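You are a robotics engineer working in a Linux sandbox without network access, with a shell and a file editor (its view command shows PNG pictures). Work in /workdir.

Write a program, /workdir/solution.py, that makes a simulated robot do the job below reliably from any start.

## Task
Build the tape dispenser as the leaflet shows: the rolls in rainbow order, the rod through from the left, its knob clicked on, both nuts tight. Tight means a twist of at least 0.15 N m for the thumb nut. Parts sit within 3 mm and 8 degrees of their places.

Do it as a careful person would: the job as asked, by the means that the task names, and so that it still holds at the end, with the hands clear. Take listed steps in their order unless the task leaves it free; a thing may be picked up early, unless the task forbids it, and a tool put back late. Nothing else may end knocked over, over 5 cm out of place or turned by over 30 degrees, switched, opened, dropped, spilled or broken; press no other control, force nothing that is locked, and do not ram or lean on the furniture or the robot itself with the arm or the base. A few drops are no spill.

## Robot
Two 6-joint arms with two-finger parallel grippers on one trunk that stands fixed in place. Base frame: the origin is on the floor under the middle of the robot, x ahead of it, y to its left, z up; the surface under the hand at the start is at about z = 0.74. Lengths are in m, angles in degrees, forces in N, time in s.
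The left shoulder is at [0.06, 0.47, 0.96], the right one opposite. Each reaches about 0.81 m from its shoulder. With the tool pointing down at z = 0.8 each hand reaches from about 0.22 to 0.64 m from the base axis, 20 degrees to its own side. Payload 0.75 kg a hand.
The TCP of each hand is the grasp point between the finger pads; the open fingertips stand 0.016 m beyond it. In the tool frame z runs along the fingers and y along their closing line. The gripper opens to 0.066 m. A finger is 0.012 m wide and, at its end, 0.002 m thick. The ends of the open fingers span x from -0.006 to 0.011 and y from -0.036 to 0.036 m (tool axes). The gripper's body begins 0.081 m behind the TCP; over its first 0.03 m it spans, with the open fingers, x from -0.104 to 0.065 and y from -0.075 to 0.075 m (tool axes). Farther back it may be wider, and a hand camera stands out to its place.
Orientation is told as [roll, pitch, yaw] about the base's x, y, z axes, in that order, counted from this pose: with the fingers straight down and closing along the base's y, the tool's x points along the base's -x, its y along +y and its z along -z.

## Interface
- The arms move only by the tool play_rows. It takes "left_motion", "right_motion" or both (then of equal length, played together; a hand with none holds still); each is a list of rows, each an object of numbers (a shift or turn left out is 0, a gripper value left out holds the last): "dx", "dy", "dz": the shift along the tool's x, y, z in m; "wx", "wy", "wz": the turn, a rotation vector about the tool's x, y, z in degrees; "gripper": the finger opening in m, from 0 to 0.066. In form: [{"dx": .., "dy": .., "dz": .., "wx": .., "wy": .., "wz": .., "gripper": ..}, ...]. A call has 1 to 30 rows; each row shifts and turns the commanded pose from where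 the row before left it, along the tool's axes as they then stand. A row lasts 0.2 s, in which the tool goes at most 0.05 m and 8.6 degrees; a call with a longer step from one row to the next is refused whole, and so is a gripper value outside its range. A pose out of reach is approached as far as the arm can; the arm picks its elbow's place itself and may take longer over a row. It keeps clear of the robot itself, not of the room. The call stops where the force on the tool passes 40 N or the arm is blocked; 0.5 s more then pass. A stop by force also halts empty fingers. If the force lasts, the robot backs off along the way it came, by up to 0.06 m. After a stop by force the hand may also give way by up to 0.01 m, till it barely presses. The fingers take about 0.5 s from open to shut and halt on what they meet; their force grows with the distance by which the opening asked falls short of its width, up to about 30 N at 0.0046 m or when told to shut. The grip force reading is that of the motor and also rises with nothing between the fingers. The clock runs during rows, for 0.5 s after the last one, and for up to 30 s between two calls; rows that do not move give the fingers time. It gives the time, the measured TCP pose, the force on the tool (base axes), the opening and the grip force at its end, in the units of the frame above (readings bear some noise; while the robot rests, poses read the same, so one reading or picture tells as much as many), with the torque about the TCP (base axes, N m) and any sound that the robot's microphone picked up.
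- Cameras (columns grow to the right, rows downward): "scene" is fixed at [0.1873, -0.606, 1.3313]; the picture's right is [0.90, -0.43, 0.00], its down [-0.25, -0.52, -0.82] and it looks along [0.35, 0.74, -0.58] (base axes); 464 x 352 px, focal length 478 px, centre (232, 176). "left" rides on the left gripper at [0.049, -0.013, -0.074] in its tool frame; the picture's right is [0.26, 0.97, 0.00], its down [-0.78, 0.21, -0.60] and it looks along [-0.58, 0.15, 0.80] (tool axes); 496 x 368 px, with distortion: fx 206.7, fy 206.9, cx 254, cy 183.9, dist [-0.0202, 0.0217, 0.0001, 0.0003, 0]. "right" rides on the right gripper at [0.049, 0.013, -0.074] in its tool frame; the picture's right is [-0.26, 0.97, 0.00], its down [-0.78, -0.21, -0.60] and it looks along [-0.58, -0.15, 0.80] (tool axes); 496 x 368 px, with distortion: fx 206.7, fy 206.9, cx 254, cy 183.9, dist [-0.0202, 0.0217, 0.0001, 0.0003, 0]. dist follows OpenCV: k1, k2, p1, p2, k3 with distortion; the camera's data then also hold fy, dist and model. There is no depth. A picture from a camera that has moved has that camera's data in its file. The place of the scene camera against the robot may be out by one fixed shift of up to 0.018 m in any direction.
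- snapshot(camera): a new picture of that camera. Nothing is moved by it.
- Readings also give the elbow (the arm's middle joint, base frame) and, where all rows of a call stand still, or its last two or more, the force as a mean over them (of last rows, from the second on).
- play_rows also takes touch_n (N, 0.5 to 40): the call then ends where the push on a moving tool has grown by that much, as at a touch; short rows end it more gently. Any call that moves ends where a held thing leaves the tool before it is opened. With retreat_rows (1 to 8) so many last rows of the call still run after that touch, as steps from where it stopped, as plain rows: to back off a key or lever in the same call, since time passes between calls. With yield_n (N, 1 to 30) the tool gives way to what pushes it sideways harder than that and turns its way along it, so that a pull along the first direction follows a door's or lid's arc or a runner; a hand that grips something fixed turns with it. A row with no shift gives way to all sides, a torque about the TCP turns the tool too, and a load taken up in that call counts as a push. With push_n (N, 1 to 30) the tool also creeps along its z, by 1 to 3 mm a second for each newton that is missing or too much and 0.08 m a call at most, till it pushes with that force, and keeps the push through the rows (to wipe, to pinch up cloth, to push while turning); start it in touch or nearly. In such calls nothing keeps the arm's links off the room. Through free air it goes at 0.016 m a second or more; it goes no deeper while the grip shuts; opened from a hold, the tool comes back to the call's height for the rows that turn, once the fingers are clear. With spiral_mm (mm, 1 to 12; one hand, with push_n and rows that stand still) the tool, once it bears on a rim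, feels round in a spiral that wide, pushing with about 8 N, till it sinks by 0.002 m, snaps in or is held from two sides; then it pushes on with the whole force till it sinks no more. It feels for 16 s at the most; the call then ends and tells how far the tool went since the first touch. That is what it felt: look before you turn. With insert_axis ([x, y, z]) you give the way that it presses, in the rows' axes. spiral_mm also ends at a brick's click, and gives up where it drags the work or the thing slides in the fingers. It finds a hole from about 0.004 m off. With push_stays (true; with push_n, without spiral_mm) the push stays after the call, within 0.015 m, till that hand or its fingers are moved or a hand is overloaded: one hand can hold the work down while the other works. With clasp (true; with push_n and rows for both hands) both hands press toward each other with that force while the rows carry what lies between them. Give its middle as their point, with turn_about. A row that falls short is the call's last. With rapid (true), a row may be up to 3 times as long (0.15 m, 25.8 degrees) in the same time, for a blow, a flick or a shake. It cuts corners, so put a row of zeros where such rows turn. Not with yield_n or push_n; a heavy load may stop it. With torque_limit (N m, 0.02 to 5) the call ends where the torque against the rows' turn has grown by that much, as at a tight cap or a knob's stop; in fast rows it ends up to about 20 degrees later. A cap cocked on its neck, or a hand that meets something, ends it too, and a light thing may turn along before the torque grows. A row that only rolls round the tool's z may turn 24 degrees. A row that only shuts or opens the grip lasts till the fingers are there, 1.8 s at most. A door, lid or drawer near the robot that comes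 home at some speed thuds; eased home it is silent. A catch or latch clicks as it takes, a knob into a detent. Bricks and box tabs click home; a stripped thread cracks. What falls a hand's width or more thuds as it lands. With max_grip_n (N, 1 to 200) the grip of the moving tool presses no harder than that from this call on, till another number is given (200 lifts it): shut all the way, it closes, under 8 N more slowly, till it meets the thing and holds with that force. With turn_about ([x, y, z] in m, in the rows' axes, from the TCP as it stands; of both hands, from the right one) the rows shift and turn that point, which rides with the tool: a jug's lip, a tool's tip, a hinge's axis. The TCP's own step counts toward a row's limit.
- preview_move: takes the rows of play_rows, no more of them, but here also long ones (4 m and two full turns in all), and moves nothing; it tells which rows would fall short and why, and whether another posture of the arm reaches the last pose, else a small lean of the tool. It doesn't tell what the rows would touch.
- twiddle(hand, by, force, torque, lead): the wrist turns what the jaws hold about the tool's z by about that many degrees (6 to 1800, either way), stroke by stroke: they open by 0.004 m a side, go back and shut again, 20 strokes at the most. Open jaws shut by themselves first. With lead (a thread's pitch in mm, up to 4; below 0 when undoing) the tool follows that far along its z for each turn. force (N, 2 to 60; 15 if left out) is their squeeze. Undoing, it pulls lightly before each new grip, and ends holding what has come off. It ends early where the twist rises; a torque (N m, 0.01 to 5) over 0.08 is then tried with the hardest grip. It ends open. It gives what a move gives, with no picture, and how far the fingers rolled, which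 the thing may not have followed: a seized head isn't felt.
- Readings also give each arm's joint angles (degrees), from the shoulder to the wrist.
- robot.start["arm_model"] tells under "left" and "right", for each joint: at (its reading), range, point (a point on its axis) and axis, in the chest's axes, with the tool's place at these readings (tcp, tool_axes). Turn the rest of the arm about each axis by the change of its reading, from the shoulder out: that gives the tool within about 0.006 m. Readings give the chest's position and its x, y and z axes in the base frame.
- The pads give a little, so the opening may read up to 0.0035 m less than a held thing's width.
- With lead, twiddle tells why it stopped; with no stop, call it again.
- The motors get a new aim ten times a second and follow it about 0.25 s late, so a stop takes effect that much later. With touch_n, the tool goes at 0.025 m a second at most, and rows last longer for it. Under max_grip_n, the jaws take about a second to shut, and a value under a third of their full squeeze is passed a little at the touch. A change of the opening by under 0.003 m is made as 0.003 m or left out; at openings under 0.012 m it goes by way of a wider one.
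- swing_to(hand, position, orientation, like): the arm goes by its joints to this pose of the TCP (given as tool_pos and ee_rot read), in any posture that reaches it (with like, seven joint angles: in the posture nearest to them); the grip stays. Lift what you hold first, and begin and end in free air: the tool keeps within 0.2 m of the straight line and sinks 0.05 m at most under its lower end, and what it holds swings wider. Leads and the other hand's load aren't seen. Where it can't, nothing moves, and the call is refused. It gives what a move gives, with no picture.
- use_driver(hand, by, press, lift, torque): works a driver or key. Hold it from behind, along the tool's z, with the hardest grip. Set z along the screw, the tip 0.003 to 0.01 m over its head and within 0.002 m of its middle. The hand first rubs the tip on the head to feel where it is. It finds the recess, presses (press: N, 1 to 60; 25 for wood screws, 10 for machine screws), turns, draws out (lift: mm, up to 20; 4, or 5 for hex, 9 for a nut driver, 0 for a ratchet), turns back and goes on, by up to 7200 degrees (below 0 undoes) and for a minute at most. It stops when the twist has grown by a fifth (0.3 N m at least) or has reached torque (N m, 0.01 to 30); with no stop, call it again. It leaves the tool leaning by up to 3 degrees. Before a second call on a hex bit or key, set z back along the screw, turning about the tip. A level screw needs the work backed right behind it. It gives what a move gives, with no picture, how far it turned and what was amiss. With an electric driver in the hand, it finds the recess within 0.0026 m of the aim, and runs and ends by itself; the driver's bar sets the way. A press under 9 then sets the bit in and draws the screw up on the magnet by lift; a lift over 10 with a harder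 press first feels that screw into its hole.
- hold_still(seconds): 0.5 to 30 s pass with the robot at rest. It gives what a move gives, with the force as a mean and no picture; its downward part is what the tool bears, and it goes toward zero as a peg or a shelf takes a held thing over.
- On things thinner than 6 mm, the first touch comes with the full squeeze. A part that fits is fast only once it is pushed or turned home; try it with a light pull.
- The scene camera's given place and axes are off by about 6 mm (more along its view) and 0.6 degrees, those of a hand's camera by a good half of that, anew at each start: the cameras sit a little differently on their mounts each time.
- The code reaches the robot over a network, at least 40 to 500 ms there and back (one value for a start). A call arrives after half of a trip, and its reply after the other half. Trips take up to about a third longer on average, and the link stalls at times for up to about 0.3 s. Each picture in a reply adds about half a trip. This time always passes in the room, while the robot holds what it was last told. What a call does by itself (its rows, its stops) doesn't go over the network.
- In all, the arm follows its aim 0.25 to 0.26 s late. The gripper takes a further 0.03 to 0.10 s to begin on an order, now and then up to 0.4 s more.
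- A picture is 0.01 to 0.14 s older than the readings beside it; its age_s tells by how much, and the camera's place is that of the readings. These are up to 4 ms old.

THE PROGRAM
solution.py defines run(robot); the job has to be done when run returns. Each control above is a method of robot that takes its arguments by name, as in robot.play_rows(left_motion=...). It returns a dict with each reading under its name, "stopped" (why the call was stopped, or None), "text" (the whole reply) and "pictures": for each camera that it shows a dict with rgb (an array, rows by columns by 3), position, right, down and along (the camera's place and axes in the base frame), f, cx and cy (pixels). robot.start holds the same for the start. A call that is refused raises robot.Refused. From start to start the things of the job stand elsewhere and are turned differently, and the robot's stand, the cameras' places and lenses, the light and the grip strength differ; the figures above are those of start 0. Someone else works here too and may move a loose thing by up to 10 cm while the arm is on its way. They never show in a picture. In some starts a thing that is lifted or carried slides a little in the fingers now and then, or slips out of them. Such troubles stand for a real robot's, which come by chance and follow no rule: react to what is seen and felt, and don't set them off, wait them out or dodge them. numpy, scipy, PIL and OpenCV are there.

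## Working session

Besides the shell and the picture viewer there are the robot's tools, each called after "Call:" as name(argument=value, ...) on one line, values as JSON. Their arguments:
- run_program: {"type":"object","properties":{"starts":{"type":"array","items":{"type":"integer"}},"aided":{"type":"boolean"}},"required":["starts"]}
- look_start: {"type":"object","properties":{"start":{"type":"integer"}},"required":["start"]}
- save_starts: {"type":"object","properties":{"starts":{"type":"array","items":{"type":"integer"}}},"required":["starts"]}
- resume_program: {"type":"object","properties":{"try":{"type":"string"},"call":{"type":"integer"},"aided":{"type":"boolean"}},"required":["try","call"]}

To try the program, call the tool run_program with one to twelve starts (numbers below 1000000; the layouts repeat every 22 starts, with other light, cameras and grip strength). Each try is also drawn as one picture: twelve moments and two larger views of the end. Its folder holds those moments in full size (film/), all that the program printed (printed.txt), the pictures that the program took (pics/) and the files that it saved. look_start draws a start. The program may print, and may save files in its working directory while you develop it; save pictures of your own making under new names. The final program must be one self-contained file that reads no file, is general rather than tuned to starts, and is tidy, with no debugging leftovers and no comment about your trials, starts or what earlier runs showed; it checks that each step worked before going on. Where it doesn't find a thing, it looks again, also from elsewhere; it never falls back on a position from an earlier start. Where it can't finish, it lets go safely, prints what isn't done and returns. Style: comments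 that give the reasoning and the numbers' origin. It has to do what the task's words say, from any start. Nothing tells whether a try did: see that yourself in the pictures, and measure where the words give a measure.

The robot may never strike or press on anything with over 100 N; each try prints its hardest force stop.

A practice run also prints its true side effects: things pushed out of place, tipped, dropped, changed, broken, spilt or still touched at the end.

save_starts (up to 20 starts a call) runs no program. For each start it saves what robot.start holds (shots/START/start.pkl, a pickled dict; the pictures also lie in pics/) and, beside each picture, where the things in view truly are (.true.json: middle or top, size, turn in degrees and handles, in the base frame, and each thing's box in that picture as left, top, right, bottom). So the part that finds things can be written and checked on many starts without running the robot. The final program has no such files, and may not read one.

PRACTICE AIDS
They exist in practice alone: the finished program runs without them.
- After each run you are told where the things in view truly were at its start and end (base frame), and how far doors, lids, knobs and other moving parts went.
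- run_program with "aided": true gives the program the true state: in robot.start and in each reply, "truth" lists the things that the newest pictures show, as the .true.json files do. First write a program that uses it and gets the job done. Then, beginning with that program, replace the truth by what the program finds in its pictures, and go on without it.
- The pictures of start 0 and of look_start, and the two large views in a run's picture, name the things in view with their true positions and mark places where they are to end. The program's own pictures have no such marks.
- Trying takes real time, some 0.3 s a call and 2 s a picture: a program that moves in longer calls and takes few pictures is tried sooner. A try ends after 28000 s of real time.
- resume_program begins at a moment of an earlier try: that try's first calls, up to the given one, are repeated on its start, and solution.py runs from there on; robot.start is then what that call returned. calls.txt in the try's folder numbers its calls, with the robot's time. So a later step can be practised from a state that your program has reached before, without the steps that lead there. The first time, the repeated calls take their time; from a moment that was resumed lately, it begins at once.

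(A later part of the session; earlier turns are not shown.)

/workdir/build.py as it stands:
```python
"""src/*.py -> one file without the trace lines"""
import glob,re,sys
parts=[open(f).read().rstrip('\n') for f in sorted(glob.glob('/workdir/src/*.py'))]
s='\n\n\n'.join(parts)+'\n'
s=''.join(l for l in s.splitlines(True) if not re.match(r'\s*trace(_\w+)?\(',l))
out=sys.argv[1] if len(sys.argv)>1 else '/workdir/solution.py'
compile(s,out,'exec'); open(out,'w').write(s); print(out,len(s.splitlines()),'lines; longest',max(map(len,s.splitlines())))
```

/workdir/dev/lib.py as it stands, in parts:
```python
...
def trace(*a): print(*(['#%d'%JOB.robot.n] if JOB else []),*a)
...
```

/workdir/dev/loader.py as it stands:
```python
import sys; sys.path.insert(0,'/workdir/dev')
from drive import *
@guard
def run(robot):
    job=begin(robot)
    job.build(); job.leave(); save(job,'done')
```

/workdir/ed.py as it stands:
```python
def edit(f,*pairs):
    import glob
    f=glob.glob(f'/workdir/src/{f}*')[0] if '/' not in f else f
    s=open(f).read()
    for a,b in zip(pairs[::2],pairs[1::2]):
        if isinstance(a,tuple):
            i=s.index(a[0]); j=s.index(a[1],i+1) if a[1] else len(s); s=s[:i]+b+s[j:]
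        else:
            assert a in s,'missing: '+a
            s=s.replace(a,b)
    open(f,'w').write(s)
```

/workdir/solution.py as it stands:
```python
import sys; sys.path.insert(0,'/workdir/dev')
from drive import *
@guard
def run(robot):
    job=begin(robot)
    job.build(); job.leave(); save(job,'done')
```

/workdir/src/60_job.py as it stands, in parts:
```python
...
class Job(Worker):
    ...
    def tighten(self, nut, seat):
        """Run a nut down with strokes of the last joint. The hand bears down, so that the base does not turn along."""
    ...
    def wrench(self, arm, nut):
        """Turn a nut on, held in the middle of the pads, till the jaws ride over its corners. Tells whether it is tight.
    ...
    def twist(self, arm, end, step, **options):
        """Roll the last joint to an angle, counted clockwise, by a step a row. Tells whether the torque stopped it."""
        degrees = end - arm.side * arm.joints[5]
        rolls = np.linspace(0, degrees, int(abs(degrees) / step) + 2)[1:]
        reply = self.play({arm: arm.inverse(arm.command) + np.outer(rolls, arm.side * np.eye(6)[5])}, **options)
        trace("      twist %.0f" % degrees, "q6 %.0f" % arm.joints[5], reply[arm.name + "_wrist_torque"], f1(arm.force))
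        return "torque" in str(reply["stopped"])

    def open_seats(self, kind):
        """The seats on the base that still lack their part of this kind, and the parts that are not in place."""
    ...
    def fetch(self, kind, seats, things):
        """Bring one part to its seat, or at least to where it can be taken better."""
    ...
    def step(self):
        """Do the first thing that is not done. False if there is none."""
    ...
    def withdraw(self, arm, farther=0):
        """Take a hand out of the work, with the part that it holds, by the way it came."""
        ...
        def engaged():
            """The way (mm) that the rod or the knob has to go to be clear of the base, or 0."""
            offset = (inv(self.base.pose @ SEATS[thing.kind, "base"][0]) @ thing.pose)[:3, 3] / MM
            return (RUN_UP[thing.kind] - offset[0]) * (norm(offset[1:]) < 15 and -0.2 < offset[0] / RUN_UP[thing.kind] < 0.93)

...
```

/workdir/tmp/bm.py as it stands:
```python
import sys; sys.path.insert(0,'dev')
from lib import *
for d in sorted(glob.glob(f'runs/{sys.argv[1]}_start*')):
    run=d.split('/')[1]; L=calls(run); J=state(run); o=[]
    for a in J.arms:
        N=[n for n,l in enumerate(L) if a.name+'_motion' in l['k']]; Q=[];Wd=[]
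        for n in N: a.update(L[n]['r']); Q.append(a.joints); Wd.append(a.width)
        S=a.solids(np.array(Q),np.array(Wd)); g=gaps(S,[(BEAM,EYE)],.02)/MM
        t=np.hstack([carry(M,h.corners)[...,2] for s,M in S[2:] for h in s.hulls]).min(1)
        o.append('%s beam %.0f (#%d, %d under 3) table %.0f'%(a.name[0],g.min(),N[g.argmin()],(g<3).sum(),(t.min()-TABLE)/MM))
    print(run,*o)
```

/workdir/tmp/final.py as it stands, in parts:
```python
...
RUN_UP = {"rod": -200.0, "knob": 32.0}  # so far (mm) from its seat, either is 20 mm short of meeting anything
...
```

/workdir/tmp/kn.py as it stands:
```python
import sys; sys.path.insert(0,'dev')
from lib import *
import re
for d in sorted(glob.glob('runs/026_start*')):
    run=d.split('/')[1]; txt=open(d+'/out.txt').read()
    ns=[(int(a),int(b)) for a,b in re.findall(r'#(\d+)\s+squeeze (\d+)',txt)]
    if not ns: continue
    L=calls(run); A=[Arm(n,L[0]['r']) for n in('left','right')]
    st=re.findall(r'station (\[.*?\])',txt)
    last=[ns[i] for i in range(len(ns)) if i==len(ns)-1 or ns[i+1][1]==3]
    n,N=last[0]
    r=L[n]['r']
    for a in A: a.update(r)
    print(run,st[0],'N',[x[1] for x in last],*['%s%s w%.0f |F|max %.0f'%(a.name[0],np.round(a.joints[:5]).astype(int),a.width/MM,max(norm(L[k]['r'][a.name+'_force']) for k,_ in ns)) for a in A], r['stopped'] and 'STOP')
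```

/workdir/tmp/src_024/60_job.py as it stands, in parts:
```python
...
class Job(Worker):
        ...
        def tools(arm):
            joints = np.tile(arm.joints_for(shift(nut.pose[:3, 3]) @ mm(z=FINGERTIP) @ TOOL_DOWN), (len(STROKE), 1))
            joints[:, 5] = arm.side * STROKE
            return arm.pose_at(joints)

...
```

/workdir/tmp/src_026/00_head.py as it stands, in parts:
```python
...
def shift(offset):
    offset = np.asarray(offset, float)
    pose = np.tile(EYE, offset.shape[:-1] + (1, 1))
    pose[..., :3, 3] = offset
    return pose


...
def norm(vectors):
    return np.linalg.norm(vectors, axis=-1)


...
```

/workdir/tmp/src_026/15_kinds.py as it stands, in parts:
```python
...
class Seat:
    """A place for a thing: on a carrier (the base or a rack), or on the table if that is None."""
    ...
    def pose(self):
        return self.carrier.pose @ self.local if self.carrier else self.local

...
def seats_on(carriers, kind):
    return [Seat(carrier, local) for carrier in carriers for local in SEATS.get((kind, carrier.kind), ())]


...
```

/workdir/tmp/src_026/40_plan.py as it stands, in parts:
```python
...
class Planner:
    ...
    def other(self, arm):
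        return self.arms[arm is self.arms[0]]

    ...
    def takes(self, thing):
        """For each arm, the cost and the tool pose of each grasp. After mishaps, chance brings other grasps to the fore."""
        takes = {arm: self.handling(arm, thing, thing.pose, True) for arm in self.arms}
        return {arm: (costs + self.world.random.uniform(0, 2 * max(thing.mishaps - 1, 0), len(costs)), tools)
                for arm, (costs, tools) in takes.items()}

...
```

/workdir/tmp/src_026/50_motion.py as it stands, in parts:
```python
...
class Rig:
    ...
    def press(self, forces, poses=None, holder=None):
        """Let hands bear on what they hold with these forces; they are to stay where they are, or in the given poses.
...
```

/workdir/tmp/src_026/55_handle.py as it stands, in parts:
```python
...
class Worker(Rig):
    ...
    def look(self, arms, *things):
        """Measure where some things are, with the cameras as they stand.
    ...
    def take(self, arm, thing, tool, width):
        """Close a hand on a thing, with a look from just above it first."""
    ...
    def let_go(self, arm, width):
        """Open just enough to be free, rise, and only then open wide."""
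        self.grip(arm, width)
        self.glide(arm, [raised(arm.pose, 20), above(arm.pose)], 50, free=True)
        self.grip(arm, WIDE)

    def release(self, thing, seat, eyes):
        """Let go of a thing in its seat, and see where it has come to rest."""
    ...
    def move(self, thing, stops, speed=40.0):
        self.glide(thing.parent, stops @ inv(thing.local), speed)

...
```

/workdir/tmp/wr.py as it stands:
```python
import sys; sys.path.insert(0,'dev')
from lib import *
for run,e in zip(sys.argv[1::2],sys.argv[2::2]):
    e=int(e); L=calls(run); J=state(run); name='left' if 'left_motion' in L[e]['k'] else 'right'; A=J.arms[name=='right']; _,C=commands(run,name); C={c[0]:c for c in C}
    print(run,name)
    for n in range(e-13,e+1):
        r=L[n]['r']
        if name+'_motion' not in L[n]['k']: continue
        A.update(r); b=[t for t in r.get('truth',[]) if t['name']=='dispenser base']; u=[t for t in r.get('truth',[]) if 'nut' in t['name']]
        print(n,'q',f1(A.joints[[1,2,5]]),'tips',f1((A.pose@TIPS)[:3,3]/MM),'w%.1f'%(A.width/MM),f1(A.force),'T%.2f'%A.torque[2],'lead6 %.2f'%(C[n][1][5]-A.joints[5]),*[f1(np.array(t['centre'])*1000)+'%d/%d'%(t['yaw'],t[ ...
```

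```bash
cd /workdir && python - <<'E'
from ed import edit
edit('15','''    def has(self, thing,''','''    def rise(self, thing):
        """How far (mm) a thing stands above this place."""
        return (inv(self.pose) @ thing.pose)[2, 3] / MM

    def has(self, thing,''')
edit('55','''        neighbours = [other for other in self.world.all("roll") if 0 < norm(other.pose[:3, 3] - thing.pose[:3, 3]) < 30 * MM]
''','''        neighbours = [roll for roll in self.world.all("roll")
                      if thing.kind not in LONG and 0 < norm(roll.pose[:3, 3] - thing.pose[:3, 3]) < 30 * MM]
''')
edit('60','if (inv(seat.pose) @ plate.pose)[2, 3] > 6 * MM:','if seat.rise(plate) > 6:',
'if (inv(seat.pose) @ plate.pose)[2, 3] < 7.3 * MM:','if seat.rise(plate) < 7.3:',
'''        height, tight = (inv(seat.pose) @ nut.pose)[2, 3] / MM, False
''','''        height = seat.rise(nut)
''',
('''                tight = self.wrench(arm, nut) or''','''        self.let_go(arm, NUT + PLAY)
        self.look([arm], self.base, nut)
        trace'''),'''                break
            self.twist(arm, STROKE[0], 8)
            self.look([arm], nut)
        nut.fast = self.wrench(arm, nut) or nut.mishaps > 2  # weak jaws slide at little more than the twist that is asked
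''','''        nut.fast = tight and (inv(seat.pose) @ nut.pose)[2, 3] < 3 * MM
        if not nut.fast:
''','''        if loose(nut, seat):
''','''class Job(Worker):''','''def loose(nut, seat):
    return not nut.fast or seat.rise(nut) > 3


class Job(Worker):''',
('''    def step(self):''','''    def withdraw('''),'''    def step(self, surveyed):
        """Do the first thing that is not done. False if there is none, or if a glance says that an earlier step is undone."""
        for seat, nut in itertools.product(seats_on([self.base], "nut"), self.world.all("nut")):
            if seat.has(nut, 13, 30) and loose(nut, seat):
                self.tighten(nut, seat)
                return True
        for number, kind in enumerate(ORDER):
            seats, things = self.open_seats(kind)
            if seats and not surveyed and self.errand[0].kind in ORDER[number + 1:]:
                break
            if seats:
                self.fetch(kind, seats, things)
                return True
        return False

''','''                if not self.step():
                    return''','''                if not self.step(surveyed=True):
                    return''','''                    if not self.step():
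''','''                    if not self.step(surveyed=False):
''','''            self.world.all("bar")[0].fast = True
''','''            self.world.all("bar")[0].fast, nut.mishaps = True, 0
''',
('''        for bar in self.world.all("bar") * int(lack > 0):''','''    @staticmethod
    def over('''),'''        for bar in [bar for bar in self.world.all("bar") if lack > 4 * MM * bar.mishaps]:
            self.errand = bar, Seat(self.base, SEATS["bar", "base"][0])
            arm, (costs, tools) = min(self.planner.takes(bar).items(), key=lambda take: take[1][0].min())
            if costs.min() >= UNABLE:
                return
            self.take(arm, bar, tools[costs.argmin()], GRASPS["bar"].widths[costs.argmin()])
            away = shift((lack + 0.02) * X)
            self.move(bar, away @ bar.pose, 20)
            self.world.set(self.base, away @ self.base.pose, ON_TABLE)
            self.release(*self.errand, [arm])

''',
('''            drifts = {arm: (arm.pose @ TIPS''','''            trace("   squeeze"'''),'''            drifts = {arm: (arm.pose @ TIPS - homes[arm] @ TIPS)[:3, 3] for arm in pushes}
            closed, poses = np.mean([drifts[arm] @ push for arm, push in pushes.items()]), {}
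            if closed > 5.5 * MM:  # the grip is sliding
                break
            for arm, push in pushes.items():
                gone = drifts[arm] @ push
                trims[arm] -= 0.7 * (drifts[arm] - gone * push)
                poses[arm] = shift(trims[arm] + (gone if holder else closed) * push) @ homes[arm]
                if norm(arm.force) < 28:
                    forces[arm] = newtons * (push - 0.25 * Z)
            reply = self.press(forces, poses, holder)
''')
E
grep -n "mishaps" src/*.py | cut -c1-170; grep -n "errand" src/*.py | cut -c1-140; grep -h "grip bar" runs/02[3456]_start*/out.txt | wc -l;  grep -c "grip bar" runs/02[3456]_start*/out.txt | grep -v ":1$"
```

```text
src/30_vision.py:143:        self.mishaps = 0
src/40_plan.py:151:        """For each arm, the cost and the tool pose of each grasp. After mishaps, chance brings other grasps to the fore."""
src/40_plan.py:153:        return {arm: (costs + self.world.random.uniform(0, 2 * max(thing.mishaps - 1, 0), len(costs)), tools)
src/55_handle.py:85:            lenience = 0.06 * min(self.errand[0].mishaps, 3) if thing.kind in CARRIERS and self.errand else 0
src/60_job.py:87:        return sides[np.argmin(costs - 1.5 * outward * (-2) ** (thing.mishaps % 2))]
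src/60_job.py:121:        meetings = MEETINGS[:7 if rod.mishaps % 2 else 5]  # if pushing has failed, it is held all the way
src/60_job.py:231:            self.world.all("bar")[0].fast, nut.mishaps = True, 0
src/60_job.py:245:        for bar in [bar for bar in self.world.all("bar") if lack > 4 * MM * bar.mishaps]:
src/60_job.py:280:                  + self.world.random.uniform(0, 2 * nut.mishaps))
src/60_job.py:302:        nut.fast = self.wrench(arm, nut) or nut.mishaps > 2  # weak jaws slide at little more than the twist that is asked
src/60_job.py:470:                    self.errand[0].mishaps += 1
src/55_handle.py:27:        self.errand = None  # the part last taken, and where it was to go
src/55_handle.py:85:            lenience = 0.06 * min(self.errand[0].mishaps, 3) if thing.kind in CARRIERS and self.errand else 0
src/60_job.py:246:            self.errand = bar, Seat(self.base, SEATS["bar", "base"][0])
src/60_job.py:254:            self.release(*self.errand, [arm])
src/60_job.py:281:        self.errand = nut, seat
src/60_job.py:369:            self.errand = thing, place
src/60_job.py:387:            if seats and not surveyed and self.errand[0].kind in ORDER[number + 1:]:
src/60_job.py:420:        places = [self.errand[1]] if attempt < 3 and due else self.planner.stopovers(thing)
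src/60_job.py:469:                if self.errand:
src/60_job.py:470:                    self.errand[0].mishaps += 1
52
runs/023_start47/out.txt:0
runs/023_start48/out.txt:2
runs/023_start54/out.txt:2
runs/024_start46/out.txt:2
runs/024_start55/out.txt:0
runs/024_start57/out.txt:2
runs/024_start76/out.txt:2
runs/025_start55/out.txt:2
runs/025_start65/out.txt:2
runs/025_start74/out.txt:0
```

```bash
cd /workdir && grep -n "\.fast" src/*.py | cut -c1-170; grep -n "def forget" -A10 src/30_vision.py; grep -n "class Thing" -A22 src/30_vision.py
```

```text
src/30_vision.py:142:        self.fast = False  # whether it is fitted so that it cannot leave its seat
src/45_find.py:282:            if not thing.fast:
src/45_find.py:288:            return None if count < 12 or thing.fast else False
src/60_job.py:15:    return not nut.fast or seat.rise(nut) > 3
src/60_job.py:133:            thing.fast = True
src/60_job.py:174:            knob.fast = self.squeeze(arm, backer)
src/60_job.py:177:        if knob.fast:
src/60_job.py:231:            self.world.all("bar")[0].fast, nut.mishaps = True, 0
src/60_job.py:302:        nut.fast = self.wrench(arm, nut) or nut.mishaps > 2  # weak jaws slide at little more than the twist that is asked
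src/60_job.py:341:                     and (seat.has(thing, 13, 30) if thing.fast or kind == "nut" else seat.has(thing) and kind not in RUN_UP)]
src/60_job.py:481:        undone += ["a nut not tight" for thing in self.world.kit if thing.kind == "nut" and not thing.fast]
193:    def forget(self, thing):
194-        """Take a thing out of the estimate; its pose stays as the last known one."""
195-        self.things = [other for other in self.things if thing not in (other, other.parent)]
196-        thing.local, thing.parent, thing.hue = thing.pose, None, None
197-
198-    def load(self, arm):
199-        """The thing in a hand, or None."""
200-        return next((thing for thing in self.things if thing.parent is arm), None)
201-
202-    def all(self, *kinds):
203-        return [thing for thing in self.things if thing.kind in kinds]
134:class Thing:
135-    """A rigid thing. Its pose is kept relative to what carries it: a thing, an arm, or the room."""
136-
137-    def __init__(self, kind, first_column):
138-        self.kind = self.name = kind
139-        self.shape = SHAPES[kind]
140-        self.local, self.parent = EYE, None
141-        self.hue = self.number = None  # a roll's colour, and its place in the rainbow
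142-        self.fast = False  # whether it is fitted so that it cannot leave its seat
143-        self.mishaps = 0
144-        self.columns = slice(first_column, first_column + 6)
145-
146-    def pose_in(self, picture=None):
147-        if isinstance(self.parent, Arm):
148-            return self.parent.pose_at(picture.joints[self.parent] if picture else self.parent.joints) @ self.local
149-        return self.parent.pose_in(picture) @ self.local if self.parent else self.local
150-
151-    pose = property(pose_in)
152-
153-
154-class World:
155-    """The arms' errors and the poses of all things, as one Gaussian estimate that pictures refine."""
156-
```

```bash
cd /workdir && python - <<'E'
from ed import edit
edit('60','''            self.errand = thing, place
''','''            self.errand, thing.fast = (thing, place), False
''','''        stuck = thing is self.base
        if thing and thing.kind in RUN_UP and engaged():
''','''        stuck = thing and (thing is self.base or thing.fast)
        if thing and not stuck and thing.kind in RUN_UP and engaged():
''')
E
./dry; echo; python build.py tmp/final.py; python -m pyflakes tmp/final.py 2>&1 | head; wc tmp/final.py; awk '{ if (length($0)>140) c++ } END {print c}' tmp/final.py
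```

```text
0 539 calls 30s; 1 546 calls 33s; 2 546 calls 36s; 3 543 calls 25s; 4 599 calls 40s; 5 596 calls 38s; 6 544 calls 31s; 7 546 calls 29s; 8 Looking again: a nut is nowhere to be seen Looking again: a nut is nowhere to be seen Looking again: a nut is nowhere to be seen 9 510 calls 33s; 10 567 calls 35s; 11 564 calls 38s; 12 499 calls 32s; 13 Looking again: the right hand finds no clear way 554 calls 29s; 14 540 calls 29s; 15 553 calls 27s; 16 552 calls 30s; 17 582 calls 24s; 18 562 calls 33s; 19 596 calls 27s; 20 547 calls 30s; 21 558 calls 42s; 
tmp/final.py 2583 lines; longest 144
python3.13: No module named pyflakes
  2583  17378 140340 tmp/final.py
3
```

```bash
cd /workdir && cat src/00_head.py | head -60; cat build.py; grep -n -i "start\b\|\brun\b\|trial\|tried\|earlier\|fitted\|as read\|debug\|trace\|print" tmp/final.py | cut -c1-190
```

```text
"""Build the paper tape dispenser of the leaflet.

Lengths are in m and angles in degrees, except inside 6-vectors ("twists": a shift, then a
rotation vector in radians). Shapes are drawn in mm. Poses are 4x4 matrices, often stacked.
"""
import itertools
from contextlib import suppress
from functools import cached_property

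import cv2
import numpy as np
from scipy.linalg import block_diag
from scipy.ndimage import gaussian_filter1d
from scipy.optimize import linear_sum_assignment
from scipy.sparse import csgraph, csr_matrix
from scipy.spatial import ConvexHull, KDTree
from scipy.spatial.transform import Rotation

cv2.setNumThreads(1)

MM = 0.001
DEG = np.pi / 180
TABLE = 0.74
X, Y, Z = np.eye(3)
EYE = np.eye(4)
TOOL_DOWN = np.diag([-1.0, 1.0, -1.0, 1.0])


class Trouble(Exception):
    """A step did not work out; the message says what was seen or felt."""


# ---------------------------------------------------------------------------- poses

def screw(twist):
    """The pose, or stack of poses, that a twist stands for."""
    twist = np.asarray(twist, float)
    pose = np.tile(EYE, twist.shape[:-1] + (1, 1))
    turned = Rotation.from_rotvec(twist[..., 3:].reshape(-1, 3)).as_matrix()
    pose[..., :3, :3] = turned.reshape(twist.shape[:-1] + (3, 3))
    pose[..., :3, 3] = twist[..., :3]
    return pose


def twist_of(pose):
    return np.r_[pose[:3, 3], Rotation.from_matrix(pose[:3, :3]).as_rotvec()]


def turn(axis, degrees):
    x, y, z = axis
    cross = np.array([(0, -z, y, 0), (z, 0, -x, 0), (-y, x, 0, 0), (0, 0, 0, 0)])
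    angle = np.radians(np.asarray(degrees, float))[..., None, None]
    return EYE + np.sin(angle) * cross + (1 - np.cos(angle)) * (cross @ cross)


def shift(offset):
    offset = np.asarray(offset, float)
    pose = np.tile(EYE, offset.shape[:-1] + (1, 1))
    pose[..., :3, 3] = offset
    return pose
"""src/*.py -> one file without the trace lines"""
import glob,re,sys
parts=[open(f).read().rstrip('\n') for f in sorted(glob.glob('/workdir/src/*.py'))]
s='\n\n\n'.join(parts)+'\n'
s=''.join(l for l in s.splitlines(True) if not re.match(r'\s*trace(_\w+)?\(',l))
out=sys.argv[1] if len(sys.argv)>1 else '/workdir/solution.py'
compile(s,out,'exec'); open(out,'w').write(s); print(out,len(s.splitlines()),'lines; longest',max(map(len,s.splitlines())))
90:    trace = np.einsum("...ij,...ij->...", a[..., :3, :3], b[..., :3, :3])
91:    return np.degrees(np.arccos(np.clip((trace - 1) / 2, -1, 1)))
480:    """A plate is fitted held by its faces or across its width. One that has fallen may offer no more than its hole and one edge."""
510:# Link lengths and the upper arm's crank, as robot.start["arm_model"] gives them.
522:    def __init__(self, name, start):
523:        model = start["arm_model"][name]
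526:        self.shoulder = np.add(model["point"][1], start["chest position"])
529:        self.update(start)
530:        self.read_mount = inv(self.read_pose) @ camera_pose(start["pictures"][name])
580:        Both grow with the lever that the hand has on a joint. The numbers are fitted to commands and readings.
755:        self.fast = False  # whether it is fitted so that it cannot leave its seat
770:    def __init__(self, start):
771:        self.arms = [Arm(name, start) for name in ("left", "right")]
1088:        """The cost of putting the tool in each pose with its fingers so wide, perhaps after a straight run-up."""
1237:            # Near a tight start or goal the way may be as tight as they are.
1464:            tried = poses[:, None] @ screw(steps)
1465:            costs = mismatch(shape, tried.reshape(-1, 4, 4), self.pictures, 80, 2 + 3 * size, plain).reshape(-1, 24)
1466:            poses, costs = tried[np.arange(len(poses)), costs.argmin(1)], costs.min(1)
1548:        share, count, fitted = max(fits, key=lambda fit: fit[0])
1549:        world.restore(fitted, self.pictures)
1623:    The rod needs 0.2 m of free run before one end and the knob a hand at the other, so the base
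1638:        self.start = self.numbers[tuple(-low)]
1654:        toll[self.room < min(self.room[self.start], 7)] = UNABLE
1663:        return csgraph.dijkstra(csr_matrix((costs, (a, b)), (len(toll),) * 2), False, self.start, True)
1704:        run = carry(bases, mm(np.r_[-310:-100:15, 100:150:15], AXIS_Y)[:, :3, 3])
1705:        return total + (np.maximum(40 - Clutter(heights * (heights > 18)).distance(run).min(1) / MM, 0) / 5) ** 2
1713:            able = np.r_[self.start, self.world.random.permutation(able)[:6000]]
1715:            scores = effort + costs[able] / 50 + (np.maximum(25 - self.room[able], 0) / 8) ** 2 + DETOUR * (able != self.start)
1720:        while way[0] != self.start:
1741:        self.world = World(robot.start)
2088:            # A short run-up has the joints' friction acting the way it will in the push.
2116:WRIST_FRICTION, TORQUE_NOISE = 0.06, 0.06  # N m, as read while a nut runs freely
2379:        """Run a nut down with strokes of the last joint. The hand bears down, so that the base does not turn along."""
2478:        """Do the first thing that is not done. False if there is none, or if a glance says that an earlier step is undone."""
2563:                print("Looking again:", trouble)
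2577:        print("Not done: " + ", ".join(undone) if undone else "The dispenser is built.")
2580:def run(robot):
```

```bash
cd /workdir && cat > tmp/unused.py <<'E'
import ast,re,sys,collections
s=open(sys.argv[1]).read(); T=ast.parse(s)
loads=collections.Counter()
for n in ast.walk(T):
    if isinstance(n,ast.Name) and isinstance(n.ctx,ast.Load): loads[n.id]+=1
    if isinstance(n,ast.Attribute) and isinstance(n.ctx,ast.Load): loads[n.attr]+=1
for n in ast.walk(T):
    if isinstance(n,(ast.FunctionDef,ast.ClassDef)) and not loads[n.name] and not n.name.startswith('__'): print('def',n.name)
    if isinstance(n,ast.alias) and not loads[n.asname or n.name]: print('import',n.name)
    if isinstance(n,ast.Attribute) and isinstance(n.ctx,ast.Store) and not loads[n.attr]: print('attr',n.attr)
    if isinstance(n,ast.FunctionDef):
        L={x.id for x in ast.walk(n) if isinstance(x,ast.Name) and isinstance(x.ctx,ast.Load)}
        S={x.id for x in ast.walk(n) if isinstance(x,ast.Name) and isinstance(x.ctx,ast.Store)}|{a.arg for a in n.args.args}
        if S-L-{'_','self'}: print(n.name,S-L-{'_','self'})
for n in T.body:
    if isinstance(n,ast.Assign):
        for x in ast.walk(n):
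            if isinstance(x,ast.Name) and isinstance(x.ctx,ast.Store) and not loads[x.id]: print('const',x.id)
E
python tmp/unused.py tmp/final.py; awk 'length($0)>136{print FILENAME": "FNR": "length($0)}' src/*.py
rm -rf tmp/src_027; cp -r src tmp/src_027; cp dev/loader.py solution.py; echo 10 > tmp/limit
```

```text
src/10_shapes.py: 111: 140
src/15_kinds.py: 117: 141
src/45_find.py: 201: 137
src/45_find.py: 259: 144
src/45_find.py: 265: 140
src/45_find.py: 283: 144
src/60_job.py: 125: 137
src/60_job.py: 204: 153
src/60_job.py: 366: 185
```

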